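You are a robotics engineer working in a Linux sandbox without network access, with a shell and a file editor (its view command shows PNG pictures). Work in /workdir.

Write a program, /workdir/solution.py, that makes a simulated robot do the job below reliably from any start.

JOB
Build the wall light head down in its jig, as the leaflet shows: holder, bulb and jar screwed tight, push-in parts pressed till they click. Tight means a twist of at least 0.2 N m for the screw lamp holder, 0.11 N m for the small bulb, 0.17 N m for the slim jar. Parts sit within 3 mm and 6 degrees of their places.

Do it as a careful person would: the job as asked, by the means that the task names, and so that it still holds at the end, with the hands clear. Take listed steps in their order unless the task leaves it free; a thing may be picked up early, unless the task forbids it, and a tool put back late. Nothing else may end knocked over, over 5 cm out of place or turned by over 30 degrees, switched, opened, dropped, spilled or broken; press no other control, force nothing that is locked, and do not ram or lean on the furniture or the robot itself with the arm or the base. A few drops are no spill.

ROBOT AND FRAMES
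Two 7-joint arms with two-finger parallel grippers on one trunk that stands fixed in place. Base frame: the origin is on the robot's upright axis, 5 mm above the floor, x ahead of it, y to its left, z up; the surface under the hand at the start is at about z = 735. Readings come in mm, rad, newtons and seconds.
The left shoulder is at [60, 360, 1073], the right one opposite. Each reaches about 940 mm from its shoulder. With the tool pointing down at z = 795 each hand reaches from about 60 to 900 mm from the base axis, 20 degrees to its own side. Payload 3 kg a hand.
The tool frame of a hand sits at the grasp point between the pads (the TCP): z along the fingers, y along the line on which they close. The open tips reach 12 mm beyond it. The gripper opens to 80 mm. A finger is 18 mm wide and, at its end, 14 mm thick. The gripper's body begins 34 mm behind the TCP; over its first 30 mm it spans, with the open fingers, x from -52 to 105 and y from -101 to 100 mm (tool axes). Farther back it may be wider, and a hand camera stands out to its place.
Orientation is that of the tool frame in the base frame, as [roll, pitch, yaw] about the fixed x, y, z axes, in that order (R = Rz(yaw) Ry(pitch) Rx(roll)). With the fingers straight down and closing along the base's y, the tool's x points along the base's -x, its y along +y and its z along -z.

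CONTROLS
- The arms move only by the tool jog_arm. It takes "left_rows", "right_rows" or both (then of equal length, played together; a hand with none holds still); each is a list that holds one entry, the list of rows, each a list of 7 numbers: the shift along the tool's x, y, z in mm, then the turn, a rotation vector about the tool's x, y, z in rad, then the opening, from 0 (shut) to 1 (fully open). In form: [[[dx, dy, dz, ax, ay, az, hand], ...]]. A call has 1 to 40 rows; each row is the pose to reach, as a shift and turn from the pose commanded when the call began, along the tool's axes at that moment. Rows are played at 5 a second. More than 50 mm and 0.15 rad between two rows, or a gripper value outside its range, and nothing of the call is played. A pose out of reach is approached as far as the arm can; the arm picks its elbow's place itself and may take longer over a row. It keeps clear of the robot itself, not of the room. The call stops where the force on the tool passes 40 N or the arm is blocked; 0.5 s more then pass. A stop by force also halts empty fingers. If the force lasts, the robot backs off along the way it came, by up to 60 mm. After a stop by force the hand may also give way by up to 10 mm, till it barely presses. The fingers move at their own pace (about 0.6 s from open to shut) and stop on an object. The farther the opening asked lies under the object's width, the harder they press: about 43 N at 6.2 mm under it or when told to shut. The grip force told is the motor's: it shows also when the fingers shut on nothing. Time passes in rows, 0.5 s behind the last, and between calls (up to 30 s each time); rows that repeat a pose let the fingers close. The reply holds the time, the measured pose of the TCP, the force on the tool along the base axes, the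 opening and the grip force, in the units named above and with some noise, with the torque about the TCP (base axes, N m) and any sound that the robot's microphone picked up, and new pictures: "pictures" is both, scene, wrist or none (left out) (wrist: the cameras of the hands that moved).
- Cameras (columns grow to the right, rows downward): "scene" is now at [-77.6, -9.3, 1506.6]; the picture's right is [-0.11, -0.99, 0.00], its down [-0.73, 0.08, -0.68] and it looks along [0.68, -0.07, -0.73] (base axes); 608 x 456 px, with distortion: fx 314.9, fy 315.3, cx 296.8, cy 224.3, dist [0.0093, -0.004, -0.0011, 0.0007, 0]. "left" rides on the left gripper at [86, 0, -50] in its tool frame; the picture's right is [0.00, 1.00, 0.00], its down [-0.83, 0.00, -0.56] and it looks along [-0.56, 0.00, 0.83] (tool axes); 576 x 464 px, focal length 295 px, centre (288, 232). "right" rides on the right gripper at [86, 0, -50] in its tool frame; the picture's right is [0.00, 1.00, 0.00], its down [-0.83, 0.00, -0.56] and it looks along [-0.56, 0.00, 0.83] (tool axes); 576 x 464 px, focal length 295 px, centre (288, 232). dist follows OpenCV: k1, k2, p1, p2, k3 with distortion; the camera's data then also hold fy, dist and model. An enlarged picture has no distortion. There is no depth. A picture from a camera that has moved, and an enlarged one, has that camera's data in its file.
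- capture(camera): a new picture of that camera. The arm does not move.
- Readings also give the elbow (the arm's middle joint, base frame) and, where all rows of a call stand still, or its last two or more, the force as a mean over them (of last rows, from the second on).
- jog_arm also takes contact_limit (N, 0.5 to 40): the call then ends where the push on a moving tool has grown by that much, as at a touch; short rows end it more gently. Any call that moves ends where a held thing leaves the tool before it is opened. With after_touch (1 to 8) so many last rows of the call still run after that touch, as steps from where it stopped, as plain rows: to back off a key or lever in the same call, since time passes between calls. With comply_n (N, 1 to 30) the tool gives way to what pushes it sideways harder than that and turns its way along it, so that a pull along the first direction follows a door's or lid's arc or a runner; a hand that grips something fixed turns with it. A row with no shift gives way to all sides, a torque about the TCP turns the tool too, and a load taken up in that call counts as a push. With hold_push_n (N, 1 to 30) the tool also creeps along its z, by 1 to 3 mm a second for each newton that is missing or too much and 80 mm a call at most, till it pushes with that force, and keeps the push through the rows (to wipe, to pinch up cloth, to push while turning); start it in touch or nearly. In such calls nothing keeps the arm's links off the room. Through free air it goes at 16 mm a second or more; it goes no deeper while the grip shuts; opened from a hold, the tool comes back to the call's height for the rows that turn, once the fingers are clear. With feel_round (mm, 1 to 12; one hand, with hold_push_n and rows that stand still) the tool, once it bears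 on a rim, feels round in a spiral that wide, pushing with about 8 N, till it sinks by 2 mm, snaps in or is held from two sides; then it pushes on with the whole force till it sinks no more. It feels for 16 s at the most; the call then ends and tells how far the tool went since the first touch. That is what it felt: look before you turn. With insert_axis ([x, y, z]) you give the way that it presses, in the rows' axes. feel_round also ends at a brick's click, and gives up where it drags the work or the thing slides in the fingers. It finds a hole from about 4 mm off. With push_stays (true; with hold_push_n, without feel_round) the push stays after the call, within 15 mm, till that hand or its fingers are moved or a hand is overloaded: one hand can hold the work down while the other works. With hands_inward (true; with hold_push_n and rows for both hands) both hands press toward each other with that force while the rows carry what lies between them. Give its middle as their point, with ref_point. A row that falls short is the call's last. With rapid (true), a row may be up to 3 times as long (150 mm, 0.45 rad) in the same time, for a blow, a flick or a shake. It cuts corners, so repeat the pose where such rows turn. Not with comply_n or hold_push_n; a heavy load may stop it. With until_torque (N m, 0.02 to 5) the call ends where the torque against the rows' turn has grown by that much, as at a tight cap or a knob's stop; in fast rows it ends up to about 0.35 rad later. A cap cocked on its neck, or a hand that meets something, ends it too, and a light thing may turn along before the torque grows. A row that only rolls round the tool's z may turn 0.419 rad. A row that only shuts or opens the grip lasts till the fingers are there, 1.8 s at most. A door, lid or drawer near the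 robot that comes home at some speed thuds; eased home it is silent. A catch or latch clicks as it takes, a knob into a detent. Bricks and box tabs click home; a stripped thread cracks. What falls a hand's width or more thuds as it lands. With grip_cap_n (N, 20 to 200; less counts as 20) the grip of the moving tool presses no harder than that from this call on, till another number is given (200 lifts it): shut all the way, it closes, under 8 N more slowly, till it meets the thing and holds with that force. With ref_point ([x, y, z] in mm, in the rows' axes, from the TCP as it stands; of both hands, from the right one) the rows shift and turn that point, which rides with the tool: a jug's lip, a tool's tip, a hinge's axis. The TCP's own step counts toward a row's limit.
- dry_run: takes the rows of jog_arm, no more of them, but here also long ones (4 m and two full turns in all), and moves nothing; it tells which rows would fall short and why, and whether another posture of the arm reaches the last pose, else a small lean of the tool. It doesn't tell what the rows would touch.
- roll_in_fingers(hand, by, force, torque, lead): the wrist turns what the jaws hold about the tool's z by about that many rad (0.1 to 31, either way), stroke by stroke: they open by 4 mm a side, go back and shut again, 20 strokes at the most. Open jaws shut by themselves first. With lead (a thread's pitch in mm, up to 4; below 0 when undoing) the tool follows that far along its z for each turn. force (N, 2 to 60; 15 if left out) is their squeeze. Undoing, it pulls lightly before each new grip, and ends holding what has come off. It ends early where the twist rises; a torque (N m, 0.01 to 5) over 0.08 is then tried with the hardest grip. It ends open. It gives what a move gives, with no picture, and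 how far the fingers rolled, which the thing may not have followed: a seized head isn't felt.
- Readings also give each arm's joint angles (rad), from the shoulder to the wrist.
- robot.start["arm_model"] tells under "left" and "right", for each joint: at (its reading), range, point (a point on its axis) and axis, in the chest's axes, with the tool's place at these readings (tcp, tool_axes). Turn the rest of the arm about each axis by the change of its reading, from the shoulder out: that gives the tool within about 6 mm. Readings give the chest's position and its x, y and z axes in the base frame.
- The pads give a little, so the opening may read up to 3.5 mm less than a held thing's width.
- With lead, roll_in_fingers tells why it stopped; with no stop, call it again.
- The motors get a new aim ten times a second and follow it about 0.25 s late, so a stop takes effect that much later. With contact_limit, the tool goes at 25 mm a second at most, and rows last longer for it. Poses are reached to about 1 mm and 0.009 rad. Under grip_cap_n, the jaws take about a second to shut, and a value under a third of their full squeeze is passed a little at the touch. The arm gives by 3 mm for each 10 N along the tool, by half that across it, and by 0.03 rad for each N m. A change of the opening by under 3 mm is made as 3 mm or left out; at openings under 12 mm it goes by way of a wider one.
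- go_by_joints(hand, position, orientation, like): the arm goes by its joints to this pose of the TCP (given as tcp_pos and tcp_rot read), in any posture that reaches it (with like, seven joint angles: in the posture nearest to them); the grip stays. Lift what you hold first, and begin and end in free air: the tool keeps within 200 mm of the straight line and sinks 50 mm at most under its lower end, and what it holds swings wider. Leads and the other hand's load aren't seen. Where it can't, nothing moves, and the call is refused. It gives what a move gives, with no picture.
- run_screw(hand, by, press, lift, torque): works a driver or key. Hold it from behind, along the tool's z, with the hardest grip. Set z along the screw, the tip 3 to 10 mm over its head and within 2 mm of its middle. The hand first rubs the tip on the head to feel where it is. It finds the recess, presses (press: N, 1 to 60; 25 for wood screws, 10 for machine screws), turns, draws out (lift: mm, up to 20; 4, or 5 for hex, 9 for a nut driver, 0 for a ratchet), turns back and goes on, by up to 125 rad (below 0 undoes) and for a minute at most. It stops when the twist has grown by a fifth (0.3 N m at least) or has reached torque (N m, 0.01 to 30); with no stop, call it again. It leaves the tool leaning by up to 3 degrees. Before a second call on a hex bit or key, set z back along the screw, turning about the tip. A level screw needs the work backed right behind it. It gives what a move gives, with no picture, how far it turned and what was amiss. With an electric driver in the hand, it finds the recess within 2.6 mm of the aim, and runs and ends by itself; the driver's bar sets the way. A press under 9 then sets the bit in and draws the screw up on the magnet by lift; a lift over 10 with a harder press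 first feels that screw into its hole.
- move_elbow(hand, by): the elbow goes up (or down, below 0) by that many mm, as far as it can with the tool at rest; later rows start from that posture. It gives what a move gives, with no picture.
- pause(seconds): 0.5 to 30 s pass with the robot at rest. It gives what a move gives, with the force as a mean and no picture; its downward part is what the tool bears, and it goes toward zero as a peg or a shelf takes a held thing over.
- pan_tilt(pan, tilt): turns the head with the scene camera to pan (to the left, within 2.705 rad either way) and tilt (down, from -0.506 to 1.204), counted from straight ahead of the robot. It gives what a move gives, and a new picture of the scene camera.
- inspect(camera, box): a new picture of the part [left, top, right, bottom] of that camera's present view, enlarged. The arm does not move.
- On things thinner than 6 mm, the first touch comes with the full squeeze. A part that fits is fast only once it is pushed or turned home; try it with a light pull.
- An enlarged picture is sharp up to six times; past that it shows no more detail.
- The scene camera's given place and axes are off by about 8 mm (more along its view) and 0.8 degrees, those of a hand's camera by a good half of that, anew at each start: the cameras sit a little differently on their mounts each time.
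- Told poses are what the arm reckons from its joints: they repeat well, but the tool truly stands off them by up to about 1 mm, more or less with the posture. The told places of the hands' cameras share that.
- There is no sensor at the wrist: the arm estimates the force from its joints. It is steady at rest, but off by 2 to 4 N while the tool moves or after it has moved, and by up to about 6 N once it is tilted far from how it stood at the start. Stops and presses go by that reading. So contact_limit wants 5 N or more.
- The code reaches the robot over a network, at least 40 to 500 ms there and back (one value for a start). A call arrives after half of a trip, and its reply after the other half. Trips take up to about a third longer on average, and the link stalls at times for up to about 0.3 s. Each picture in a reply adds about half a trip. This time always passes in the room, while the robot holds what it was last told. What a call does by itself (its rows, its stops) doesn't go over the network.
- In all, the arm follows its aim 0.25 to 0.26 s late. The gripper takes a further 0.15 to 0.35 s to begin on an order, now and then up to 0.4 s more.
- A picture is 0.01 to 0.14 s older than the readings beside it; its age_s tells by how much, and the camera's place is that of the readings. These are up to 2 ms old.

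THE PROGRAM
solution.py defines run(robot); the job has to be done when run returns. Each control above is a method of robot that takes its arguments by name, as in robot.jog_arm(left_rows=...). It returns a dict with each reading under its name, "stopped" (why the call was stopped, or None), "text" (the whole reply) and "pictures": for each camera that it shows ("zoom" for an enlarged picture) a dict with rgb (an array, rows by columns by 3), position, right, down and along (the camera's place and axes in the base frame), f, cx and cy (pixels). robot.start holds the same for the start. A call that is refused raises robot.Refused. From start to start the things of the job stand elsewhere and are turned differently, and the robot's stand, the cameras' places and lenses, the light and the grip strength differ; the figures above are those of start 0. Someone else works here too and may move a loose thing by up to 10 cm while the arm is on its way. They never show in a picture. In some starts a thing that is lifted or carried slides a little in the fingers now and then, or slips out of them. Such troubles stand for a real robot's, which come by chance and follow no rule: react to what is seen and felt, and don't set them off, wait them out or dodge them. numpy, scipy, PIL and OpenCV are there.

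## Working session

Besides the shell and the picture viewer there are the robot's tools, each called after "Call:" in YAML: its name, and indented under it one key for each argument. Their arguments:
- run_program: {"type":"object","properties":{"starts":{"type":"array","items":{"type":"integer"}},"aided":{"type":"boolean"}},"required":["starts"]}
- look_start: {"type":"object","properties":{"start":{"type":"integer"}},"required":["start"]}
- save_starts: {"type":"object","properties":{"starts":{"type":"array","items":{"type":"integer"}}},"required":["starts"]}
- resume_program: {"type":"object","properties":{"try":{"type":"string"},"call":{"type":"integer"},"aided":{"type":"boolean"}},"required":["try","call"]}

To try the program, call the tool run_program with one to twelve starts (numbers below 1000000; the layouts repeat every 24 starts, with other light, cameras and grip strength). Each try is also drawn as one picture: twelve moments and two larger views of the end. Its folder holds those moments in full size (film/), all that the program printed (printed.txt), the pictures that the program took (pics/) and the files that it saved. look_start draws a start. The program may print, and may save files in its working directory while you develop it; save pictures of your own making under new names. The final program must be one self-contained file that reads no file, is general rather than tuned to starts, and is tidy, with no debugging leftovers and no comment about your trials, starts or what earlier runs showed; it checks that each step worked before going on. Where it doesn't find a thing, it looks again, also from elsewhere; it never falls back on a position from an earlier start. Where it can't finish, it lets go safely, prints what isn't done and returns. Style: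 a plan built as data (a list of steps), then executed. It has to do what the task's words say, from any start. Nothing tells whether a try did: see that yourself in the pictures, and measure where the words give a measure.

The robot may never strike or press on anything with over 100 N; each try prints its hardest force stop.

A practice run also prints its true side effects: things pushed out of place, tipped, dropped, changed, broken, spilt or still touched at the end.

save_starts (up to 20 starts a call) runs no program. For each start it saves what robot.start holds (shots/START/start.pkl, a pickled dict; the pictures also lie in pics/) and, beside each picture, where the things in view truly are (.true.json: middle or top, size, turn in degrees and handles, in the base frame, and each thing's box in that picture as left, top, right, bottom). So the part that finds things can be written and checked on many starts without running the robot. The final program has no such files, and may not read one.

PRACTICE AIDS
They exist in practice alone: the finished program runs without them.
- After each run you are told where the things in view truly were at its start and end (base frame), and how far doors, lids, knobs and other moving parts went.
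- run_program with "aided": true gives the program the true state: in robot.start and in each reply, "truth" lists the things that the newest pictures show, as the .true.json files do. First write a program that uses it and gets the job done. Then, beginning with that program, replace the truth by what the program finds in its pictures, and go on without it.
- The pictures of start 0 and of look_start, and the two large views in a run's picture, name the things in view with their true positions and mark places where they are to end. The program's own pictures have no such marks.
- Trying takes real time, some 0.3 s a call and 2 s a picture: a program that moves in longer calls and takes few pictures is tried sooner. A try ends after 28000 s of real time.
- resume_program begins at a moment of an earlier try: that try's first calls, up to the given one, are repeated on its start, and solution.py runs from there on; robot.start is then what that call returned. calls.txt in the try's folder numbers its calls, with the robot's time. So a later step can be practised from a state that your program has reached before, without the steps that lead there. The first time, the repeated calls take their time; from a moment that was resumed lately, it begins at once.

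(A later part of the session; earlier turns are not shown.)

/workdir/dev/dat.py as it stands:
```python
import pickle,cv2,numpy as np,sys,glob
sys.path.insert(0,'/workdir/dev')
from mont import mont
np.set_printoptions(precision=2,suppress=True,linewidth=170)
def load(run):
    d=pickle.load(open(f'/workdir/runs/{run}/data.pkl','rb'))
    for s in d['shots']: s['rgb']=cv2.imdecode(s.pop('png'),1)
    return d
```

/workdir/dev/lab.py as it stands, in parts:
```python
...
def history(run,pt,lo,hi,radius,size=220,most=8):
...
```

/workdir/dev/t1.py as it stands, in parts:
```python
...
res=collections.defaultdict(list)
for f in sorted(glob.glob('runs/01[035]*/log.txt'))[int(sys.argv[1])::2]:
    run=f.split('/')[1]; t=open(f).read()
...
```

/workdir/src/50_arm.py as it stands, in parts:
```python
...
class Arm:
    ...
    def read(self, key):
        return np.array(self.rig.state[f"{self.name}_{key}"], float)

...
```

```bash
cd /workdir && ./lg 019_start32 7 | awk '/===== step 8/{exit} 1' | cut -c1-170 | head -70
```

```text
990 ===== step 7 pipe t=2408 cpu=442
1000 m070 pipe 3 share 0.84 moved [-0.1 0.9 -0.4] 0.2deg truth err [-0.2 0.6 -0.1] tilt 0.1/0
1000 pick -> (19.32 right <773.8 -132.7 855.9|-0.1 0.0 179.8> (G(w2 t-0 z109) 16.00 <0.0 0.0 0.0|0.0 0.0 0.0>))
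1000 pick -> (2.84 left <772.2 -131.3 857.8|-12.9 -15.7 179.8> (G(w2 t-16 z111) 20.07 <0.0 1.3 0.1|12.6 0.0 0.0>))
1007 m071 pipe 1 share 0.80 moved [ 0.2 -0.7 -0.4] 0.1deg truth err [ 0. -0.2 -0.5] tilt 0.2/0
1013 grip left 0 -> 4.50 41.60
1014 grip left 20.07 -> 20.40 0.00
1015 TROUBLE take the fingers did not close on the pipe as they should
1030 m072 pipe 3 share 0.90 moved [-0.1 -1.5 0.5] 0.1deg truth err [-0.1 0.4 -0.1] tilt 0.1/0
1030 pick -> (19.32 right <772.9 -134.8 856.0|-0.1 0.1 176.9> (G(w2 t-0 z109) 16.00 <0.0 0.0 0.0|0.0 0.0 0.0>))
1030 pick -> (2.91 left <771.4 -133.5 857.8|-13.7 -14.9 -3.1> (G(w2 t16 z111) 20.07 <0.0 -1.3 0.1|-12.6 0.0 0.0>))
1036 m073 pipe 1 share 0.81 moved [ 0.6 -1.2 -0.3] 0.1deg truth err [ 0.6 -0.8 -0.4] tilt 0.2/0
1041 grip left 0 -> 4.50 42.10
1042 grip left 20.07 -> 20.40 0.10
1043 TROUBLE take the fingers did not close on the pipe as they should
1057 m074 pipe 3 share 0.85 moved [-0.4 -2.2 0.2] 0.0deg truth err [-0.8 0. -0.2] tilt 0.1/0
1057 pick -> (19.32 right <772.1 -138.1 855.9|-0.1 0.0 174.1> (G(w2 t-0 z109) 16.00 <0.0 0.0 0.0|0.0 0.0 0.0>))
1057 pick -> (4.64 left <770.6 -136.6 857.8|-14.5 -14.3 174.1> (G(w2 t-16 z111) 20.07 <0.0 1.3 0.1|12.6 0.0 0.0>))
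1063 m075 pipe 1 share 0.80 moved [ 0.1 -0. -0.5] 0.1deg truth err [-0.7 -0. -0.6] tilt 0.2/0
1066 grip left 0 -> 4.50 42.10
1067 grip left 20.07 -> 20.40 0.10
1068 TROUBLE take the fingers did not close on the pipe as they should
1080 m076 pipe 3 share 0.84 moved [-0.1 -1.5 0.4] 0.1deg truth err [ 0.1 0.5 -0.2] tilt 0.1/0
1080 pick -> (19.32 right <771.4 -139.6 855.8|-0.1 0.0 172.3> (G(w2 t-0 z109) 16.00 <0.0 0.0 0.0|0.0 0.0 0.0>))
1080 pick -> (4.81 left <770.0 -138.0 857.7|-14.9 -13.9 -7.7> (G(w2 t16 z111) 20.07 <0.0 -1.3 0.1|-12.6 0.0 0.0>))
1086 m077 pipe 1 share 0.83 moved [ 0.5 -0.8 -0.2] 0.1deg truth err [ 0.6 -0.3 -0.5] tilt 0.2/0
1092 grip left 0 -> 4.50 42.00
1093 grip left 20.07 -> 20.40 0.10
1094 TROUBLE take the fingers did not close on the pipe as they should
1108 m078 pipe 3 share 0.84 moved [-0.8 -0.9 0.2] 0.1deg truth err [-0.1 0.8 -0.2] tilt 0.1/0
1108 pick -> (19.32 right <770.3 -141.1 855.8|-0.1 0.0 169.7> (G(w2 t-0 z109) 16.00 <0.0 0.0 0.0|0.0 0.0 0.0>))
1108 pick -> (6.21 left <768.9 -139.5 857.7|-15.5 -13.2 169.8> (G(w2 t-16 z111) 20.07 <0.0 1.3 0.1|12.6 0.0 0.0>))
1114 m079 pipe 1 share 0.84 moved [ 0.3 -0.2 -0.5] 0.1deg truth err [ 0.2 0.7 -0.7] tilt 0.2/0
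1120 grip left 0 -> 4.20 42.20
1121 insert (0.51 left <736.6 147.6 920.2|-6.2 15.3 19.5> 0.00) pipe
1129 m080 pipe 4 share 0.78 moved [1.1 0.1 2.2] 1.5deg truth err [ 0.4 0.2 -0.8] tilt 2.0/2
1134 m081 pipe 4 share 0.81 moved [-0.2 0. 0.1] 0.5deg truth err [-0.1 -0.5 -0.2] tilt 0.3/0
1139 m082 pipe 4 share 0.80 moved [-0.2 0.2 0.3] 0.1deg truth err [ 0.7 -0.2 -0.1] tilt 0.5/0
1139 lower pipe left 0.00
1141 # jog_arm left {'contact_limit': 7} touch F [ 0.8 0.8 -2. ] w 3.10
1141 probed <-0.3 -0.5 1.7|-0.1 0.1 -0.2>
1142 grip left 6 -> 5.90 0.00
1152 m083 pipe 4 share 0.82 moved [-0. 0.4 0.4] 0.1deg truth err [-0.4 0.7 -0.2] tilt 0.3/0
1152 verify 0.82 <-0.3 0.1 0.4|-0.2 -0.2 -0.6>
```

```bash
cd /workdir && ./lg 019_start41 7 | awk '/===== step 8/{exit} 1' | cut -c1-170 | head -24; python3 - <<'E'
import pickle,glob,numpy as np
for f in sorted(glob.glob('/workdir/runs/*/found.pkl')):
    n=int(f.split('start')[1].split('/')[0]); d=dict(pickle.load(open(f,'rb'))); j=d['jig']
    print(n%24,j[:2,3].round(),round(np.degrees(np.arctan2(j[1,0],j[0,0]))),end=' | ')
E
```

```text
714 ===== step 7 pipe t=1132 cpu=391
724 m041 pipe 3 share 0.85 moved [ 0.2 1.2 -0.4] 0.0deg truth err [ 0.3 -0.1 0.1] tilt 6.0/6
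724 pick -> (19.72 right <832.1 -145.0 852.2|3.5 -0.7 -144.4> (G(w2 t-8 z110) 16.00 <0.0 0.0 0.0|0.0 0.0 0.0>))
724 pick -> (20.30 right <832.1 -145.0 852.2|3.5 -0.7 -131.8> (G(w2 t-8 z110) 20.07 <0.0 0.0 0.0|0.0 0.0 -12.6>))
728 m042 pipe 1 share 0.77 moved [-0.6 -0.7 -0.2] 0.1deg truth err [-0.3 -0.8 -0.1] tilt 5.9/6
731 grip right 0 -> 3.10 41.60
732 hand_over -> (inf None None None)
732 put_away pipe right
732 pick -> (0.69 left <658.7 309.3 854.1|-0.0 -0.0 90.0> (G(w2 t-0 z109) 16.00 <0.0 0.0 0.0|0.0 0.0 0.0>))
732 pick -> (0.68 left <648.6 326.9 854.1|-0.0 -0.0 150.0> (G(w2 t-0 z109) 16.00 <0.0 0.0 0.0|0.0 0.0 0.0>))
732 pick -> (0.64 left <628.2 326.9 854.1|-0.0 0.0 30.0> (G(w2 t-0 z109) 16.00 <0.0 0.0 0.0|0.0 0.0 0.0>))
732 pick -> (0.59 left <618.1 309.3 854.1|-0.0 0.0 90.0> (G(w2 t-0 z109) 16.00 <0.0 0.0 0.0|0.0 0.0 0.0>))
732 pick -> (0.58 left <628.2 291.7 854.1|-0.0 -0.0 150.0> (G(w2 t-0 z109) 16.00 <0.0 0.0 0.0|0.0 0.0 0.0>))
732 pick -> (0.62 left <648.6 291.7 854.1|0.0 -0.0 -150.0> (G(w2 t-0 z109) 16.00 <0.0 0.0 0.0|0.0 0.0 0.0>))
732 pick -> (0.68 left <564.3 459.2 854.1|0.0 -0.0 -90.0> (G(w2 t-0 z109) 16.00 <0.0 0.0 0.0|0.0 0.0 0.0>))
732 pick -> (0.69 left <554.1 476.8 854.1|-0.0 -0.0 150.0> (G(w2 t-0 z109) 16.00 <0.0 0.0 0.0|0.0 0.0 0.0>))
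732 pick -> (0.68 left <533.8 476.8 854.1|-0.0 0.0 30.0> (G(w2 t-0 z109) 16.00 <0.0 0.0 0.0|0.0 0.0 0.0>))
732 pick -> (0.62 left <523.6 459.2 854.1|-0.0 0.0 90.0> (G(w2 t-0 z109) 16.00 <0.0 0.0 0.0|0.0 0.0 0.0>))
732 pick -> (0.60 left <533.8 441.6 854.1|-0.0 -0.0 150.0> (G(w2 t-0 z109) 16.00 <0.0 0.0 0.0|0.0 0.0 0.0>))
732 pick -> (0.62 left <554.1 441.6 854.1|0.0 -0.0 -150.0> (G(w2 t-0 z109) 16.00 <0.0 0.0 0.0|0.0 0.0 0.0>))
732 put_down -> (inf right <658.9 308.3 855.4|7.7 0.1 -89.8> None)
732 lay_down (200 right <832.0 -145.3 852.3|3.5 -0.4 -144.2> None)
736 grip right 12 -> 12.20 0.00
747 m043 pipe 3 share 0.86 moved [ 1. -0.1 0.2] 0.1deg truth err [0.6 0.1 0. ] tilt 5.8/6
0 [636.  12.] 43 | 1 [568. -29.] -88 | 10 [540.  73.] 86 | 11 [ 710. -150.] -47 | 2 [554. -97.] -70 | 3 [575.   2.] -85 | 4 [552. -76.] -149 | 5 [656.  60.] -94 | 6 [584. -31.] -143 | 7 [642.  -3.] -19 | 8 [750. 104.] 110 | 9 [576.  39.] 16 | 14 [547. -94.] -42 | 15 [621. -21.] 94 | 14 [547. -94.] -42 | 15 [621. -21.] 94 | 12 [709. -40.] 108 | 13 [516.  63.] 137 | 14 [547. -94.] -42 | 15 [621. -21.] 94 | 14 [547. -94.] -42 | 15 [621. -21.] 94 | 16 [491. -91.] -126 | 18 [675. -58.] -116 | 19 [497.  78.] -24 | 20 [627. 128.] -86 | 4 [552. -77.] -149 | 8 [749. 104.] 110 | 11 [ 711. -150.] -47 | 14 [546. -95.] -42 | 17 [715. 117.] 161 | 23 [559. -86.] 167 | 
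```

```bash
cd /workdir && ./lg 019_start32 9 | grep -v "pick ->" | awk '/===== step 10/{exit} 1' | cut -c1-170 | head -24; ./lg 019_start32 12 | awk '/===== step 13/{exit} 1' | cut -c1-170 | head -60
```

```text
1220 ===== step 9 connector t=2772 cpu=470
1232 m091 connector 3 share 0.77 moved [0.9 1. 1.4] 2.6deg truth err [-0.7 1. 0.1] tilt 77.9/78
1236 m092 connector 1 share 0.80 moved [-0.6 0.2 0.9] 0.1deg truth err [-1.3 1.3 1. ] tilt 77.9/78
1240 grip right 0 -> 19.30 41.50
1241 hand_over -> (4.62 right <768.5 -120.0 847.5|32.7 17.9 -61.2> G(w20 t-16 z41))
1241 pass_on (4.62 right <768.5 -120.0 847.5|32.7 17.9 -61.2> G(w20 t-16 z41))
1250 m093 connector 2 share 0.70 moved [ 0.8 -1.4 -1. ] 11.5deg truth err [ 0.6 -0.8 -0.3] tilt 9.9/10
1250 hand_over -> (inf None None None)
1250 put_away connector right
1250 put_down -> (inf None None None)
1250 lay_down (200 right <738.4 -6.0 757.7|16.7 28.2 122.7> None)
1256 TROUBLE lay_down there is no free way for the right hand
1256 hand_over -> (inf None None None)
1256 put_away connector right
1256 put_down -> (inf None None None)
1256 lay_down (200 right <738.2 -6.3 757.5|16.7 28.2 122.7> None)
1256 TROUBLE lay_down there is no free way for the right hand
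1256 hand_over -> (inf None None None)
1256 put_away connector right
1256 put_down -> (inf None None None)
1256 lay_down (200 right <738.2 -6.3 757.5|16.7 28.2 122.7> None)
1256 TROUBLE lay_down there is no free way for the right hand
1256 hand_over -> (inf None None None)
1256 put_away connector right
1387 ===== step 12 plate t=3044 cpu=510
1400 m107 plate 3 share 0.85 moved [ 2. 0.9 -1.6] 0.1deg truth err [-0.4 1.3 0.1] tilt 0.1/0
1400 pick -> (1.76 right <668.2 -272.4 843.1|0.3 16.0 179.4> (G(w3 t16 z96) 17.00 <0.0 0.0 0.0|0.0 0.0 0.0>))
1404 m108 plate 1 share 0.84 moved [-0.7 -0.6 0.1] 0.1deg truth err [-1. 0.7 0.2] tilt 0.2/0
1407 grip right 0 -> 3.40 41.60
1408 insert (1.09 right <706.5 189.1 904.3|4.5 -14.7 18.5> 0.00) plate
1411 # jog_arm right {} {'right hand out of reach, approached as far as the arm can': 'row 10 (row 10: the arm is stretched; short by 24.0 mm and 0.105 rad)'} F [-0.1 -0.
1411 TROUBLE insert the right hand fell short: None
1411 insert (3.09 right <706.5 189.1 904.3|4.5 -14.7 18.5> 0.00) plate
1413 # jog_arm right {} {'right hand out of reach, approached as far as the arm can': 'row 1 (row 1: the arm is stretched; short by 10.0 mm and 0.035 rad)'} F [-0.8 0.2 0
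1413 TROUBLE insert the right hand fell short: None
1413 insert (5.09 right <706.5 189.1 904.3|4.5 -14.7 18.5> 0.00) plate
1415 # jog_arm right {} {'right hand out of reach, approached as far as the arm can': 'row 1 (row 1: the arm is stretched; short by 12.0 mm and 0.035 rad)'} F [ 0.1 0.6 -
1415 TROUBLE insert the right hand fell short: None
1415 insert (7.09 right <706.5 189.1 904.3|4.5 -14.7 18.5> 0.00) plate
1423 m109 plate 4 share 0.73 moved [-0.1 -0.2 0.8] 0.5deg truth err [-0.6 1. 0.4] tilt 0.5/0
1428 m110 plate 4 share 0.82 moved [ 0.4 -0.1 0.1] 0.1deg truth err [0.1 1.1 0.1] tilt 0.1/0
1433 m111 plate 4 share 0.68 moved [-0.3 -1. -1.6] 2.1deg truth err [-0.4 -0.9 -2.4] tilt 2.1/0
1438 m112 plate 4 share 0.77 moved [-0. 0.3 1.2] 1.1deg truth err [-0.8 -0.2 -0.8] tilt 1.2/2
1438 lower plate right 0.00
1442 # jog_arm right {'contact_limit': 7} touch F [-1. 1. 0.] w 3.40
1442 probed <-0.7 0.2 4.6|-0.2 0.5 -0.5>
1443 # jog_arm right {'contact_limit': 9} touch F [-2.9 0.3 1.5] w 3.40
1443 probed <-0.5 0.7 4.5|0.1 0.5 -0.3>
1448 # jog_arm right {'contact_limit': 7} touch F [-2.7 1.7 1. ] w 3.40
1448 probed <0.1 0.1 3.7|-0.3 0.8 -0.1>
1449 # jog_arm right {'contact_limit': 9} touch F [-1. 1.1 2.3] w 3.40
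1449 probed <0.9 -0.0 4.4|-0.0 0.4 0.1>
1453 # jog_arm right {'contact_limit': 7} touch F [-2. 0.6 0.3] w 3.40
1453 probed <0.9 1.4 4.0|0.1 -0.0 -0.0>
1454 probed <0.4 1.0 3.3|-0.2 0.3 -0.1>
1455 probed <-0.9 -0.2 2.2|-0.7 0.9 -0.4>
1456 probed <-0.8 0.2 1.9|-0.5 0.9 -0.4>
1457 grip right 7 -> 6.70 0.00
1467 m113 plate 4 share 0.86 moved [ 0.1 -0.4 -0.7] 0.5deg truth err [ 0.1 0. -0.3] tilt 1.1/1
1467 verify 0.86 <-0.0 0.5 -0.6|0.5 0.1 0.4>
```

```bash
cd /workdir && ./rd-j 019_start32 right 1409-1417 | cut -c1-200; grep -c "" runs/01[3-9]*/log.txt | tr '\n' ' ' | sed 's/runs\///g; s/\/log.txt//g'; echo; grep -E "DROP|no longer|does not show" runs/01[1-9]*/log.txt | sed -E 's/runs\///; s/\/log.txt//; s/  +/ /g' | cut -c1-150 | grep -v sleeve
```

```text
1410 3080.8 [691.7 40.8 999.0] [-3.088 -0.091 -0.773] F [0.3 0.7 -0.5] w 3.4 [0.407 0.675 0.246 1.302 -0.257 1.119 -1.67]
1411 3083.6 [703.3 174.6 1038.8] [-3.129 -0.255 0.211] F [-0.1 -0.1 1.0] w 3.4 [0.658 1.084 0.19 0.525 -0.293 1.318 -2.583]
1413 3084.7 [703.4 178.8 1030.4] [-3.131 -0.255 0.244] F [-0.8 0.2 0.7] w 3.4 [0.67 1.131 0.187 0.459 -0.284 1.332 -2.621]
1415 3085.6 [702.8 183.9 1022.7] [-3.14 -0.262 0.283] F [0.1 0.6 -0.5] w 3.4 [0.675 1.14 0.185 0.466 -0.29 1.311 -2.649]
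1417 3087.9 [706.0 192.6 981.8] [3.14 -0.271 0.323] F [-0.7 1.0 -0.3] w 3.4 [0.717 1.218 0.049 0.424 -0.161 1.255 -2.704]
013_start12:382 013_start13:412 013_start14:383 013_start15:389 014_start15:490 015_start14:1210 015_start15:1929 015_start16:1744 015_start18:1784 015_start19:1538 015_start20:1497 016_start18:54 017_start16:84 018_start16:191 019_start24:4 019_start26:4 019_start28:978 019_start30:14 019_start32:1433 019_start34:4 019_start35:971 019_start38:793 019_start41:829 019_start45:7 019_start46:3 019_start47:890 
013_start14: 223 # DROP jog_arm stopped in row 5 (left hand): the held thing left the tool; the commanded pose is now the measured one 0.00 80.00
013_start15: 153 # DROP jog_arm stopped in row 5 (left hand): the held thing left the tool; the commanded pose is now the measured one 0.00 80.00
014_start15: 485 TROUBLE pass_on the connector does not show in the hand
014_start15: 489 TROUBLE pass_on the connector does not show in the hand
014_start15: 493 TROUBLE pass_on the connector does not show in the hand
014_start15: 497 TROUBLE pass_on the connector does not show in the hand
014_start15: 497 TROUBLE carry_out the connector does not show in the hand
014_start15: 497 SKIPPED the connector does not show in the hand
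015_start14: 142 # DROP jog_arm stopped in row 4 (left hand): the held thing left the tool; the commanded pose is now the measured one 0.00 80.00
015_start15: 282 # DROP jog_arm stopped in row 4 (left hand): the held thing left the tool; the commanded pose is now the measured one 0.00 80.00
015_start15: 896 # DROP jog_arm stopped in row 4 (right hand): the held thing left the tool; the commanded pose is now the measured one 80.00 0.00
015_start18: 718 TROUBLE take the grommet is no longer where it was
015_start19: 193 # DROP jog_arm stopped in row 4 (left hand): the held thing left the tool; the commanded pose is now the measured one 0.00 79.90
015_start19: 321 # DROP jog_arm stopped in row 5 (left hand): the held thing left the tool; the commanded pose is now the measured one 0.00 79.90
019_start28: 302 # DROP jog_arm stopped in row 4 (left hand): the held thing left the tool; the commanded pose is now the measured one 0.00 80.00
019_start38: 300 # DROP jog_arm stopped in row 1 (left hand): the held thing left the tool; the commanded pose is now the measured one 0.00 80.00
019_start38: 920 # DROP jog_arm stopped in row 5 (right hand): the held thing left the tool; the commanded pose is now the measured one 80.00 0.00
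019_start47: 648 TROUBLE is_home the lid does not show in its place
019_start47:1433 TROUBLE take the connector is no longer where it was
```

```bash
cd /workdir && for r in 013_start14 013_start15 015_start14 015_start15 015_start19 019_start28 019_start38; do echo "== $r"; grep -vE " res |probe ->|ELBOW" runs/$r/log.txt | grep -B3 -A3 "# DROP" | sed -E 's/^ +//; s/  +/ /g' | cut -c1-130 | grep -v "TROUBLE"; done; grep -B2 -A10 "lid does not show" runs/019_start47/log.txt | sed -E 's/^ +//; s/  +/ /g' | cut -c1-130
```

```text
== 013_start14
219 m017 disc 1 share 0.89 moved [-0. 0.5 -0.1] 0.1deg truth err [-0. -0. 0.5] tilt 7.1/7
221 # jog_arm left {'contact_limit': 7} F [ 0.8 0.8 -0.6] w 40.00
222 grip left 0 -> 24.80 36.80
223 # DROP jog_arm stopped in row 5 (left hand): the held thing left the tool; the commanded pose is now the measured one 0.00 80.
223 look_round disc
238 find disc 0.81 <783.7 79.2 739.5|0.4 8.0 1.6>
== 013_start15
149 m007 disc 1 share 0.91 moved [ 0.4 0.4 -0.1] 0.1deg truth err [0.2 0.6 0.1] tilt 0.0/0
151 # jog_arm left {'contact_limit': 7} F [ 0.9 -0.9 1.1] w 39.50
152 grip left 0 -> 25.20 27.20
153 # DROP jog_arm stopped in row 5 (left hand): the held thing left the tool; the commanded pose is now the measured one 0.00 80.
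153 look_round disc
168 find disc 0.85 <689.8 161.8 746.7|-0.3 0.0 179.2>
== 015_start14
139 grip left 0.00 -> 9.20 36.60
140 advance hood 2
140 insert hood (0.03 left <546.6 -94.1 888.9|0.2 -0.0 92.8> 0.00)
142 # DROP jog_arm stopped in row 4 (left hand): the held thing left the tool; the commanded pose is now the measured one 0.00 80.
142 look_round hood
160 find hood 0.75 <682.9 239.7 748.8|-12.3 3.5 37.9>
== 015_start15
280 # jog_arm left {} {'stops so far': '2, the hardest at 40 N'} F [ 1.8 -0.1 0.4] w 25.00
280 advance disc 5
280 insert disc (0.02 left <621.9 -22.0 891.6|0.5 -0.1 93.4> 0.00)
282 # DROP jog_arm stopped in row 4 (left hand): the held thing left the tool; the commanded pose is now the measured one 0.00 80.
282 look_round disc
284 # jog_arm left {} {'stops so far': '2, the hardest at 40 N'} F [ 2.2 -0.1 0. ] w 79.50
--
894 # jog_arm right {'contact_limit': 7} {'stops so far': '2, the hardest at 40 N'} F [-0.2 1. 0.5] w 17.00
895 # jog_arm right {} {'stops so far': '2, the hardest at 40 N'} F [0.7 1.3 1.8] w 3.20
895 grip right 0 -> 3.20 26.70
896 # DROP jog_arm stopped in row 4 (right hand): the held thing left the tool; the commanded pose is now the measured one 80.00 0
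896 look_round plate
898 # jog_arm right {} {'stops so far': '2, the hardest at 40 N'} F [ 0.7 2.1 -1.8] w 79.80
== 015_start19
184 take left disc G(w26 t-0 z20) 40.00 <0.0 0.0 0.0|0.0 0.0 0.0>
187 m007 disc 1 share 0.93 moved [0.4 0.9 0.1] 0.3deg truth err [-0.7 1.3 0.6] tilt 6.9/7
192 grip left 0 -> 24.80 41.80
193 # DROP jog_arm stopped in row 4 (left hand): the held thing left the tool; the commanded pose is now the measured one 0.00 79.
193 look_round disc
211 find disc 0.84 <692.9 294.9 737.6|-1.1 7.6 -3.3>
--
314 take left disc G(w26 t-0 z20) 40.00 <0.0 0.0 0.0|0.0 0.0 0.0>
317 m019 disc 1 share 0.90 moved [-0.2 2.1 -0.9] 0.4deg truth err [0.2 2.1 1. ] tilt 0.1/0
320 grip left 0 -> 25.20 41.90
321 # DROP jog_arm stopped in row 5 (left hand): the held thing left the tool; the commanded pose is now the measured one 0.00 79.
321 look_round disc
339 find disc 0.80 <508.9 278.2 741.6|-0.6 0.1 162.6>
== 019_start28
299 grip left 0 -> 24.60 41.10
300 advance disc 5
300 insert (0.03 left <552.7 -77.6 884.0|-0.1 0.2 91.0> 0.00) disc
302 # DROP jog_arm stopped in row 4 (left hand): the held thing left the tool; the commanded pose is now the measured one 0.00 80.
302 look_round disc
323 find disc 0.86 <484.1 109.5 739.1|-0.5 -0.1 176.8>
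== 019_start38
297 grip left 0 -> 25.00 30.20
298 advance disc 5
298 insert (0.03 left <545.8 -94.6 885.7|-8.1 -0.4 93.0> 0.00) disc
300 # DROP jog_arm stopped in row 1 (left hand): the held thing left the tool; the commanded pose is now the measured one 0.00 80.
300 look_round disc
319 find disc 0.86 <785.5 76.6 736.6|0.4 7.7 176.5>
--
918 advance connector 10
918 hand_over -> (3.96 right <566.0 240.0 841.2|53.8 20.1 -121.6> G(w20 t-0 z38))
918 pass_on (3.96 right <566.0 240.0 841.2|53.8 20.1 -121.6> G(w20 t-0 z38))
920 # DROP jog_arm stopped in row 5 (right hand): the held thing left the tool; the commanded pose is now the measured one 80.00 0
920 look_round connector
922 # jog_arm right {} {'heard': 'thud'} F [-3.5 1.1 0.9] w 80.00
648 m023 lid 4 share 0.18 moved [ 0.2 -0.9 -2.6] 2.3deg truth err [-0.3 -0. 18. ] tilt 2.6/0
648 verify 0.18 <0.2 0.5 -2.3|2.3 -0.8 0.0>
648 TROUBLE is_home the lid does not show in its place
648 advance lid 5
648 locate lid
648 study lid
652 watch -> True
655 watch -> True
658 watch -> True
659 m024 lid 3 share 0.26 moved [-1.1 0.1 -2.9] 8.1deg truth err [-1.4 0. 15.1] tilt 10.5/0
659 look_round lid
677 find lid 0.00 None
753 ELBOW right [ -8.8 -322.8 1390. ] [ 0.2 -0.4 0.6 2.8 -0.2 0.4 1. ] None
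```

```bash
cd /workdir && ./rd 019_start38 right 916-922 | cut -c1-120; ./lg 015_start15 12 | awk '/===== step 13/{exit} 1' | cut -c1-140 | head -12; grep "find plate" runs/015_start15/log.txt; python3 - <<'E'
import pickle,glob,numpy as np
np.set_printoptions(precision=0,suppress=True)
for n,p in pickle.load(open('/workdir/runs/019_start38/found.pkl','rb')): print(n,p[:3,3],round(np.degrees(np.arccos(min(p[2,2],1)))),round(np.degrees(np.arctan2(p[1,0],p[0,0]))),end=' | ')
E
./lg 019_start38 8 | awk '/===== step 9/{exit} 1' | cut -c1-150 | head -12
```

```text
916 1380.4 [478.1 -530.1 752.3] [2.869 0.22 3.023] F [-3.3 2.6 3.3] w 29.6 
917 1382.2 [478.0 -530.1 752.3] [2.869 0.22 3.023] F [-3.1 2.4 3.5] w 19.1 
918 1384.0 [468.7 -539.3 789.6] [2.869 0.22 3.025] F [-2.4 2.0 0.3] w 19.1 
922 1390.4 [440.5 -503.1 996.4] [-3.141 -0.197 3.142] F [-3.5 1.1 0.9] w 80.0 
877 ===== step 12 plate t=1391 cpu=268
888 m084 plate 3 share 0.81 moved [ 1. 0.2 -0.8] 0.1deg truth err [-0.1 0.5 -0.6] tilt 0.1/0
888 pick -> (0.17 right <558.8 -442.2 840.4|0.1 -0.1 -174.9> (G(w3 t-0 z94) 17.00 <0.0 0.0 0.0|0.0 0.0 0.0> 4.00))
891 m085 plate 1 share 0.71 moved [-0.9 -0.6 0.1] 0.9deg truth err [-1. -0.1 -0.6] tilt 0.7/0
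895 grip right 0 -> 3.20 26.70
896 # DROP jog_arm stopped in row 4 (right hand): the held thing left the tool; the commanded pose is now the measured one 80.00 0.00
896 TROUBLE pick_up the plate slipped out of the right hand
896 look_round plate
923 m086 plate 3 share 0.79 moved [0.2 0.2 0.2] 0.2deg truth err [-0.1 -0.1 0.4] tilt 4.2/4
923 pick -> (0.18 right <559.3 -447.9 840.5|4.2 0.6 -174.8> (G(w3 t-0 z94) 17.00 <0.0 0.0 0.0|0.0 0.0 0.0> 4.00))
926 m087 plate 1 share 0.77 moved [-0.1 -0.2 0.2] 0.2deg truth err [-0.2 -0.4 0.6] tilt 4.1/4
929 grip right 0 -> 3.50 26.90
 122  find plate 0.57 <547.0 -432.6 747.2|0.1 -0.1 -84.9>
 914   find plate 0.49 <547.4 -431.8 747.3|4.1 0.4 -84.8>
jig [546. -95. 731.] 0 -42 | leaflet [858. -89. 737.] 29 0 | hood [692. 265. 740.] 0 -62 | left board [691. 263. 740.] 0 -94 | pipe [ 797. -372.  731.] 0 -95 | plate [ 556. -480.  741.] 0 -92 | right board [ 556. -480.  740.] 0 -91 | disc [658. 122. 741.] 1 15 | disc [784.  79. 736.] 7 169 | collar [ 556. -304.  741.] 0 5 | cover [ 523. -413.  740.] 1 103 | lid [567. 302. 739.] 4 0 | sleeve [520. 221. 740.] 1 176 | bulb [448. 142. 755.] 90 23 | holder [491. 302. 740.] 0 3 | spacer [572. 227. 740.] 0 -6 | connector [ 475. -527.  743.] 90 89 | connector [ 426. -360.  748.] 90 -168 | grommet [ 424. -238.  749.] 88 19 | pin [ 466. -553.  739.] 90 -74 | jar [ 687. -475.  739.] 0 1 | 819 ===== step 8 connector t=1220 cpu=441
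819 pick -> (12.14 right <492.0 -529.8 749.6|27.6 0.6 -90.7> (G(w34 t-135 z17) 48.00 <0.0 0.0 0.0|0.0 0.0 0.0>))
819 pick -> (9.52 right <478.5 -530.0 753.1|14.2 -13.4 173.0> (G(w20 t-104 z3) 38.52 <0.0 1.3 0.1|12.6 0.0 0.0>))
819 pick -> (6.13 right <426.4 -366.0 754.8|-0.9 1.4 -86.1> (G(w20 t90 z6) 34.00 <0.0 0.0 0.0|0.0 0.0 0.0>))
831 m044 connector 3 share 0.78 moved [ 1.1 0.9 -0.1] 0.8deg truth err [ 0.1 -0.1 0.9] tilt 89.8/90
831 pick -> (6.26 right <427.4 -365.1 754.9|-0.2 0.2 -86.6> (G(w20 t90 z6) 34.00 <0.0 0.0 0.0|0.0 0.0 0.0>))
834 m045 connector 1 share 0.82 moved [-0.4 -1.5 0.5] 0.6deg truth err [-0.3 -1.6 1.4] tilt 89.2/90
838 grip right 0 -> 19.10 29.60
839 # jog_arm right {} {'heard': 'thud, thud, thud'} F [-3. 2.1 -1.8] w 19.10
839 hand_over -> (2.84 right <566.5 240.0 841.1|54.7 19.7 57.2> G(w20 t-16 z41))
839 pass_on (2.84 right <566.5 240.0 841.1|54.7 19.7 57.2> G(w20 t-16 z41))
847 m046 connector 2 share 0.74 moved [-0.8 1.2 0.2] 0.6deg truth err [0.4 0.5 0.5] tilt 45.9/46
```

```bash
cd /workdir && ls runs/019_start38 runs/019_start38/film | tr '\n' ' '; echo; ./rd 019_start38 right 819-839 | cut -c1-80; ./rd 019_start38 left 819-839 | cut -c1-80 | awk '{k=$3$4$5} k!=p{print} {p=k}'; grep -n thud runs/015_start14/log.txt | cut -c1-150; grep -B8 "thud, " runs/015_start14/log.txt | cut -c1-130
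```

```text
runs/019_start38: calls.txt film film.png found.pkl log.txt m pics printed.txt solution.py state0.pkl state1.pkl state10.pkl state11.pkl state12.pkl state13.pkl state14.pkl state15.pkl state16.pkl state17.pkl state2.pkl state3.pkl state4.pkl state5.pkl state6.pkl state7.pkl state8.pkl state9.pkl texts.txt  runs/019_start38/film: 00_0s.png 01_47s.png 02_94s.png 03_227s.png 04_350s.png 05_540s.png 06_872s.png 07_1072s.png 08_1348s.png 09_1772s.png 10_2179s.png 11_2678s.png 
821 1231.5 [490.3 -167.6 911.0] [3.136 0.024 -2.468] F [-0.7 1.3 2.4] w 80.0 
822 1233.3 [490.2 -167.4 911.0] [3.136 0.024 -2.468] F [-1.0 1.1 1.9] w 80.0 
824 1237.0 [431.1 -555.7 861.7] [2.396 -0.152 -2.01] F [-1.6 -1.7 1.2] w 80.0 
827 1243.0 [385.6 -182.2 855.1] [1.934 -0.471 0.44] F [-3.8 2.8 -6.5] w 80.0 
830 1248.6 [506.9 -359.2 848.6] [3.138 0.422 0.222] F [0.0 0.1 2.1] w 80.0 
833 1256.0 [427.2 -365.2 795.2] [3.135 0.0 -1.508] F [-4.3 1.2 1.2] w 44.9 
835 1258.3 [427.7 -365.8 781.7] [3.141 -0.012 -1.508] F [-1.3 2.0 0.6] w 33.9 
836 1260.4 [427.2 -366.1 780.1] [3.141 -0.012 -1.508] F [-2.0 2.4 0.5] w 33.9 
837 1262.6 [426.8 -366.2 755.1] [3.141 -0.012 -1.508] F [-4.4 0.2 2.1] w 33.9 
838 1264.3 [427.5 -366.2 755.3] [3.14 -0.016 -1.515] F [-4.5 0.8 2.3] w 19.1 
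839 1266.1 [426.9 -366.1 795.0] [3.14 -0.016 -1.515] F [-3.0 2.1 -1.8] w 19.1 
821 1231.5 [524.1 319.8 1026.0] [-3.0 -0.103 2.662] F [-0.7 -0.9 0.8] w 80.0 
822 1233.3 [504.3 424.4 1043.7] [-3.138 -0.202 3.138] F [-0.5 -0.3 0.7] w 80.0 
824 1237.0 [504.4 424.2 1043.5] [-3.138 -0.202 3.136] F [-0.7 -0.6 -0.2] w 80.0 
827 1243.0 [504.2 424.5 1043.4] [-3.138 -0.202 3.136] F [-0.6 0.5 0.3] w 80.0 
830 1248.6 [504.3 424.2 1043.3] [-3.138 -0.202 3.136] F [-1.4 -1.0 1.0] w 80.0 
833 1256.0 [504.2 424.2 1043.4] [-3.138 -0.202 3.136] F [0.1 0.2 0.3] w 80.0 
835 1258.3 [504.2 424.3 1043.4] [-3.138 -0.202 3.136] F [1.1 0.6 0.6] w 80.0 
836 1260.4 [504.3 424.3 1043.4] [-3.138 -0.202 3.136] F [1.1 0.6 0.7] w 80.0 
837 1262.6 [504.2 424.3 1043.4] [-3.138 -0.202 3.136] F [1.1 0.5 0.7] w 80.0 
838 1264.3 [504.2 424.4 1043.4] [-3.138 -0.202 3.136] F [-0.1 -0.6 0.7] w 80.0 
839 1266.1 [504.3 424.2 1043.3] [-3.138 -0.202 3.136] F [0.3 -0.5 0.4] w 80.0 
527: 654    # jog_arm right {}  {'heard': 'thud, thud, thud, thud'} F [-0.6  1.3 -1. ] w 19.20
 644    take right connector G(w20 t90 z6) 34.00 <0.0 0.0 0.0|0.0 0.0 0.0>
 647     m047 connector 1 share 0.77 moved [ 0.6 -0.8  0.3] 1.0deg truth err [ 0.  -1.2  1. ] tilt 89.2/90
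 648       res [-0.5 -0.5 -0. ] [4.9 3.5 0.6]
 649       res [-0.6 -0.5  0.3] [4.9 3.5 0.6]
 650       res [ 0.1  0.6 -0.4] [-0.9 -1.1 -0.3]
 651       res [0.1 0.2 0.4] [-0.7 -3.1  1.7]
 652     probe -> 0.60
 653     grip right 0 -> 19.20 37.30
 654    # jog_arm right {}  {'heard': 'thud, thud, thud, thud'} F [-0.6  1.3 -1. ] w 19.20
```

```bash
cd /workdir && cat > /tmp/h.py <<'E'
exec(open('/workdir/dev/lab.py').read())
fs=sorted(glob.glob('runs/019_start38/pics/*_zoom.json'),key=lambda f:int(f.split('/')[-1].split('_')[0])); print(len(fs),fs[-1])
a=history('019_start38',[424,-238,749],40,700,70,220,5); b=history('019_start38',[424,-238,749],700,900,70,220,5)
cv2.imwrite('/tmp/o.png',np.vstack([a,b]) if a.shape==b.shape else np.hstack([a,b]))
E
python3 /tmp/h.py
```

```text
817 runs/019_start38/pics/1868_zoom.json
```

View /tmp/o.png

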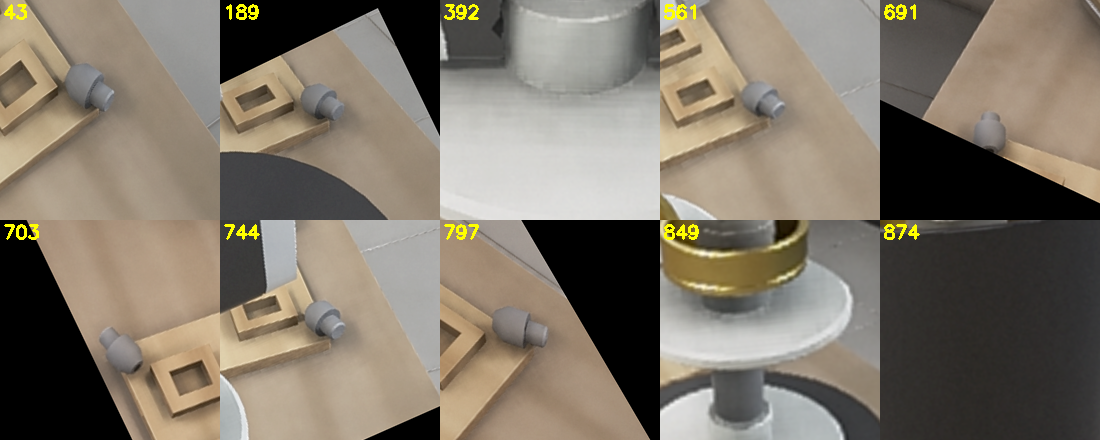

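```bash
cd /workdir && grep -hE "verify" runs/01[59]*/log.txt -B1 | grep -v "^--" | paste - - | sed -E 's/  +/ /g' | awk '{print $3, $0}' | grep -E "^(holder|bulb|jar)" | sed -E 's/^(\w+) .*share ([0-9.]+) .*(truth err.*tilt [0-9./]+).*verify [0-9.]+/\1 \2 \3/' | cut -c1-120 | sort | awk '{print}' | head -60
```

```text
bulb 0.52 truth err [ 0. 0.1 -0.1] tilt 0.2/0 <-0.2 0.1 0.5|0.0 0.3 -0.0>
bulb 0.74 truth err [ 0.2 0.1 -0.2] tilt 0.5/0 <0.0 -0.2 0.6|-0.3 0.2 -0.0>
bulb 0.76 truth err [ 0. 0.2 -0.6] tilt 0.0/0 <-1.1 -0.4 0.8|0.3 1.4 0.0>
bulb 0.76 truth err [-0.4 -0.5 -0.5] tilt 0.4/0 <-0.0 0.1 6.0|0.4 -0.0 0.0>
bulb 0.77 truth err [ 0.1 -0.3 0.5] tilt 0.3/0 <0.0 -0.2 0.5|-0.4 -0.0 0.0>
bulb 0.79 truth err [-0.7 0.7 0. ] tilt 0.2/0 <-0.1 0.2 0.6|0.4 -0.0 0.0>
bulb 0.81 truth err [-0. 0.3 -0.2] tilt 0.6/0 <0.2 0.2 0.4|0.5 -0.4 -0.0>
bulb 0.81 truth err [0.7 0.4 0.4] tilt 0.2/0 <-0.1 0.1 0.4|0.0 0.2 -0.0>
bulb 0.82 truth err [-0.4 -0.2 0.7] tilt 0.2/0 <0.1 -0.2 0.7|-0.2 -0.2 0.0>
bulb 0.83 truth err [-0.3 -0.5 0.3] tilt 0.2/0 <0.1 0.1 0.6|0.2 -0.1 0.0>
bulb 0.84 truth err [0.9 0.6 1.6] tilt 0.3/0 <0.2 0.2 0.6|-0.2 -0.7 0.0>
holder 0.87 truth err [ 0.4 -0.1 0.2] tilt 0.3/0 <-0.1 0.1 0.2|-0.3 -0.1 -0.0>
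holder 0.87 truth err [0.2 0.6 0. ] tilt 0.1/0 <0.4 0.2 0.4|-0.1 0.2 0.0>
holder 0.88 truth err [ 0.4 -0.3 0.3] tilt 0.1/0 <-0.2 0.3 6.4|0.2 -0.1 -0.0>
holder 0.88 truth err [ 0.4 -1.5 -0.3] tilt 1.2/0 <-2.2 -0.8 0.8|-0.5 0.5 0.0>
holder 0.88 truth err [ 0.5 -1.2 -0.2] tilt 1.3/0 <-2.5 -0.8 1.0|-0.5 0.6 -0.0>
holder 0.88 truth err [ 0.5 0.1 -0.6] tilt 0.1/0 <-0.2 0.1 6.3|-0.1 -0.0 -0.0>
holder 0.88 truth err [ 0.6 -1.2 -0.3] tilt 1.3/0 <-2.3 -1.0 1.0|-0.4 0.7 0.0>
holder 0.88 truth err [ 0.7 -1.1 -0.3] tilt 1.3/0 <-2.1 -1.3 1.2|-0.5 0.8 0.0>
holder 0.88 truth err [ 0.7 -1.4 -0.3] tilt 1.2/0 <-2.4 -1.1 1.1|-0.4 0.7 0.0>
holder 0.88 truth err [ 0.8 -1.4 -0.3] tilt 1.2/0 <-2.1 -1.2 1.2|-0.4 0.8 -0.0>
holder 0.88 truth err [ 0.9 -1.6 -0.3] tilt 1.1/0 <-2.0 -1.3 1.2|-0.4 0.7 -0.0>
holder 0.89 truth err [ 0.5 -1.2 -0.3] tilt 1.3/0 <-2.4 -0.8 0.9|-0.5 0.6 -0.0>
holder 0.89 truth err [ 0.6 -1.1 -0. ] tilt 1.4/0 <-2.3 -1.0 1.1|-0.4 0.7 -0.0>
holder 0.89 truth err [ 0.6 -1.3 -0.3] tilt 1.1/0 <-2.0 -1.2 1.1|-0.5 0.7 0.0>
holder 0.89 truth err [ 0.8 -1.1 -0. ] tilt 1.3/0 <-2.3 -1.1 1.1|-0.4 0.7 -0.0>
holder 0.89 truth err [ 0.8 -1.2 -0.2] tilt 1.1/0 <-2.4 -0.8 0.9|-0.5 0.6 -0.0>
holder 0.89 truth err [ 0.8 -1.3 -0.2] tilt 1.2/0 <-2.5 -1.0 1.1|-0.4 0.6 0.0>
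holder 0.89 truth err [ 0.9 -1.2 -0.2] tilt 1.3/0 <-2.3 -1.1 1.1|-0.4 0.8 -0.0>
holder 0.89 truth err [ 0.9 -1.3 -0.3] tilt 1.0/0 <-2.0 -1.1 1.2|-0.4 0.7 -0.0>
holder 0.89 truth err [ 1.1 -1.7 1. ] tilt 0.9/0 <-1.2 -0.9 1.4|-0.5 0.9 0.0>
holder 0.90 truth err [ 0.9 -1.3 -0.1] tilt 1.3/0 <-2.6 -0.9 1.0|-0.5 0.6 -0.0>
holder 0.91 truth err [ 0.2 -0.7 -0.5] tilt 0.1/0 <-0.3 0.0 0.4|-0.1 -0.0 -0.0>
holder 0.91 truth err [-0.2 0.2 0.4] tilt 0.2/0 <-0.1 -0.1 0.2|-0.2 0.0 -0.0>
holder 0.91 truth err [-0.4 -0.7 0.8] tilt 0.3/0 <-0.1 -0.6 0.3|0.3 0.1 -0.0>
holder 0.93 truth err [-0.3 0.7 0.8] tilt 0.1/0 <0.5 -1.1 0.3|0.6 0.2 0.0>
holder 0.93 truth err [-1.1 1.3 0.7] tilt 0.8/0 <0.1 -0.7 0.2|-0.5 -0.2 -0.0>
holder 0.94 truth err [ 0.5 -0.1 0.1] tilt 0.1/0 <0.1 -0.7 0.4|0.2 0.1 0.0>
holder 0.95 truth err [-0.3 0.1 -0. ] tilt 0.0/0 <0.2 0.5 0.4|-0.2 0.0 0.0>
holder 0.96 truth err [-0.3 -0.2 1.1] tilt 0.0/0 <-0.5 1.1 0.5|-0.4 -0.1 -0.0>
jar 0.54 truth err [ 1.1 -0.4 -0.3] tilt 1.0/0 <-0.6 0.5 4.5|1.2 -0.2 -0.0>
jar 0.54 truth err [-0.1 -0.6 -1.9] tilt 0.1/0 <-0.6 -0.3 -0.8|-0.1 -0.2 0.0>
jar 0.56 truth err [ 0.3 -0.4 -0.5] tilt 0.3/0 <0.3 -0.8 0.5|-0.1 0.4 -0.0>
jar 0.57 truth err [ 0.6 0.3 -2.3] tilt 0.1/0 <-0.2 0.4 -1.8|-0.0 -0.2 0.0>
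jar 0.59 truth err [ 0.4 1.1 -0.7] tilt 0.3/0 <-0.1 0.3 0.2|-0.2 0.4 -0.0>
jar 0.59 truth err [-0.8 0.5 -0.5] tilt 0.5/0 <-0.4 0.9 3.4|-0.0 -0.1 -0.0>
jar 0.60 truth err [ 0.4 0.1 -0.1] tilt 0.2/0 <-0.3 0.5 3.4|0.2 -0.2 -0.0>
jar 0.60 truth err [-0.2 0.5 -1. ] tilt 0.1/0 <0.3 -0.5 0.8|0.9 0.2 -0.0>
jar 0.64 truth err [ 0.9 0.3 -0. ] tilt 1.8/0 <1.1 -0.3 0.6|0.1 -1.4 -0.0>
jar 0.64 truth err [-0.5 0.6 -1.8] tilt 0.7/0 <-0.3 -0.3 -1.1|-0.3 -0.8 -0.0>
jar 0.64 truth err [-0.7 0.5 -0.3] tilt 0.4/0 <-0.4 0.6 3.7|-0.5 -0.2 -0.0>
jar 0.65 truth err [-0.5 -0.1 -0. ] tilt 0.4/0 <-1.0 0.9 3.4|-0.0 0.1 0.0>
jar 0.65 truth err [-0.6 -0.3 -0.1] tilt 0.4/0 <-1.0 0.9 3.4|-0.0 0.3 -0.0>
jar 0.65 truth err [-0.8 0.3 -0.5] tilt 0.4/0 <-0.7 0.3 3.5|-0.8 0.4 -0.0>
jar 0.66 truth err [-0.5 0.4 -0.4] tilt 0.7/0 <-0.3 0.7 3.7|-0.2 -0.4 -0.0>
jar 0.66 truth err [-0.5 0.4 -0.5] tilt 0.6/0 <-0.3 0.6 3.6|-0.3 -0.4 -0.0>
jar 0.67 truth err [-0.7 0.3 -0.4] tilt 0.6/0 <-0.9 0.2 3.6|-1.1 0.6 -0.0>
jar 0.67 truth err [-0.8 0.3 -0.4] tilt 0.8/0 <-0.9 0.2 3.6|-1.0 0.7 -0.0>
jar 0.70 truth err [ 0.7 -0.2 -0.6] tilt 0.2/0 <-0.2 -0.4 0.7|0.6 -0.2 -0.0>
jar 0.71 truth err [ 0.1 0.6 -0.9] tilt 0.4/0 <-0.7 -0.8 1.5|-0.2 -0.0 0.0>
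```

```bash
cd /workdir && ./lg 019_start28 9 | awk '/===== step 10/{exit} 1' | cut -c1-150 | head -14; grep -E "find (disc|leaflet)" runs/019_start47/log.txt | cut -c1-90; ./rd 019_start47 right 274-279 | cut -c1-90
```

```text
973 ===== step 9 connector t=1222 cpu=458
983 WOULD MEET right <191.9 -301.4 796.5|-14.4 62.8 -167.0>
986 m058 connector 3 share 0.73 moved [-0.1 -0.3 -2.1] 1.5deg truth err [ 0. -0.5 -0.7] tilt 91.6/90
986 pick -> (16.50 left <283.6 -279.5 746.4|-0.0 -29.3 3.8> (G(w34 t-135 z17) 48.00 <0.0 0.0 0.0|0.0 0.0 0.0>))
986 pick -> (12.37 left <283.1 -280.4 750.0|-0.8 -16.7 -87.2> (G(w20 t-90 z16) 29.52 <0.0 -1.3 0.1|-12.6 0.0 0.0>))
989 TROUBLE take there is no free way for the left hand
996 WOULD MEET right <191.8 -301.7 794.4|-14.4 62.8 -167.0>
999 m059 connector 3 share 0.72 moved [ 0.6 1.1 -0.2] 0.5deg truth err [ 0.6 0.6 -0.8] tilt 91.2/90
999 pick -> (16.82 left <284.1 -278.4 746.2|0.5 -29.7 3.8> (G(w34 t-135 z17) 48.00 <0.0 0.0 0.0|0.0 0.0 0.0>))
999 pick -> (14.04 left <283.6 -279.4 749.8|-0.2 -17.1 93.1> (G(w20 t90 z16) 29.52 <0.0 1.3 0.1|12.6 0.0 0.0>))
1002 TROUBLE take there is no free way for the left hand
1009 WOULD MEET right <192.3 -300.6 794.2|-14.4 62.8 -167.0>
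1013 m060 connector 3 share 0.73 moved [-0.1 -0.3 -0.1] 0.0deg truth err [ 0.4 0.3 -0.9] tilt 91.2/90
1013 pick -> (16.84 left <284.0 -278.7 746.2|0.5 -29.5 3.8> (G(w34 t-135 z17) 48.00 <0.0 0.0 0.0|0.0 0.0 0.0>))
 128  find leaflet 0.33 <726.1 -125.7 744.3|2.3 28.7 -4.5>
 128  find disc 0.82 <562.4 104.8 748.2|-0.3 -0.2 166.9>
 128  find disc 0.28 <832.0 -393.0 741.7|12.3 -14.9 5.2>
 307     find disc 0.23 <815.6 -400.1 741.7|-11.3 15.4 7.7>
 423    find disc 0.21 <831.1 -398.8 738.2|-0.4 -0.6 -178.6>
 451     find disc 0.24 <938.4 -369.0 744.3|4.3 4.1 6.6>
 568    find disc 0.30 <692.0 89.5 740.4|-1.3 -34.4 3.6>
 603     find disc 0.30 <696.8 90.3 743.5|-1.1 0.2 1.3>
 794    find disc 0.22 <834.2 -392.1 742.0|-28.1 -11.6 9.5>
 912    find disc 0.34 <692.6 91.3 740.0|-1.4 17.4 178.9>
1158    find disc 0.42 <696.7 90.8 745.4|-0.7 4.7 174.6>
1275    find disc 0.28 <688.6 89.8 742.3|-5.7 23.5 -172.2>
275 455.0 [592.7 -176.3 935.8] [2.402 0.147 -2.286] F [0.1 -1.2 -2.7] w 79.9 
276 456.4 [592.6 -176.3 935.9] [2.402 0.147 -2.286] F [0.0 -2.5 -1.3] w 79.9 
278 461.3 [783.1 -427.8 868.3] [3.047 0.148 -1.728] F [0.4 -1.2 0.6] w 79.9 
```

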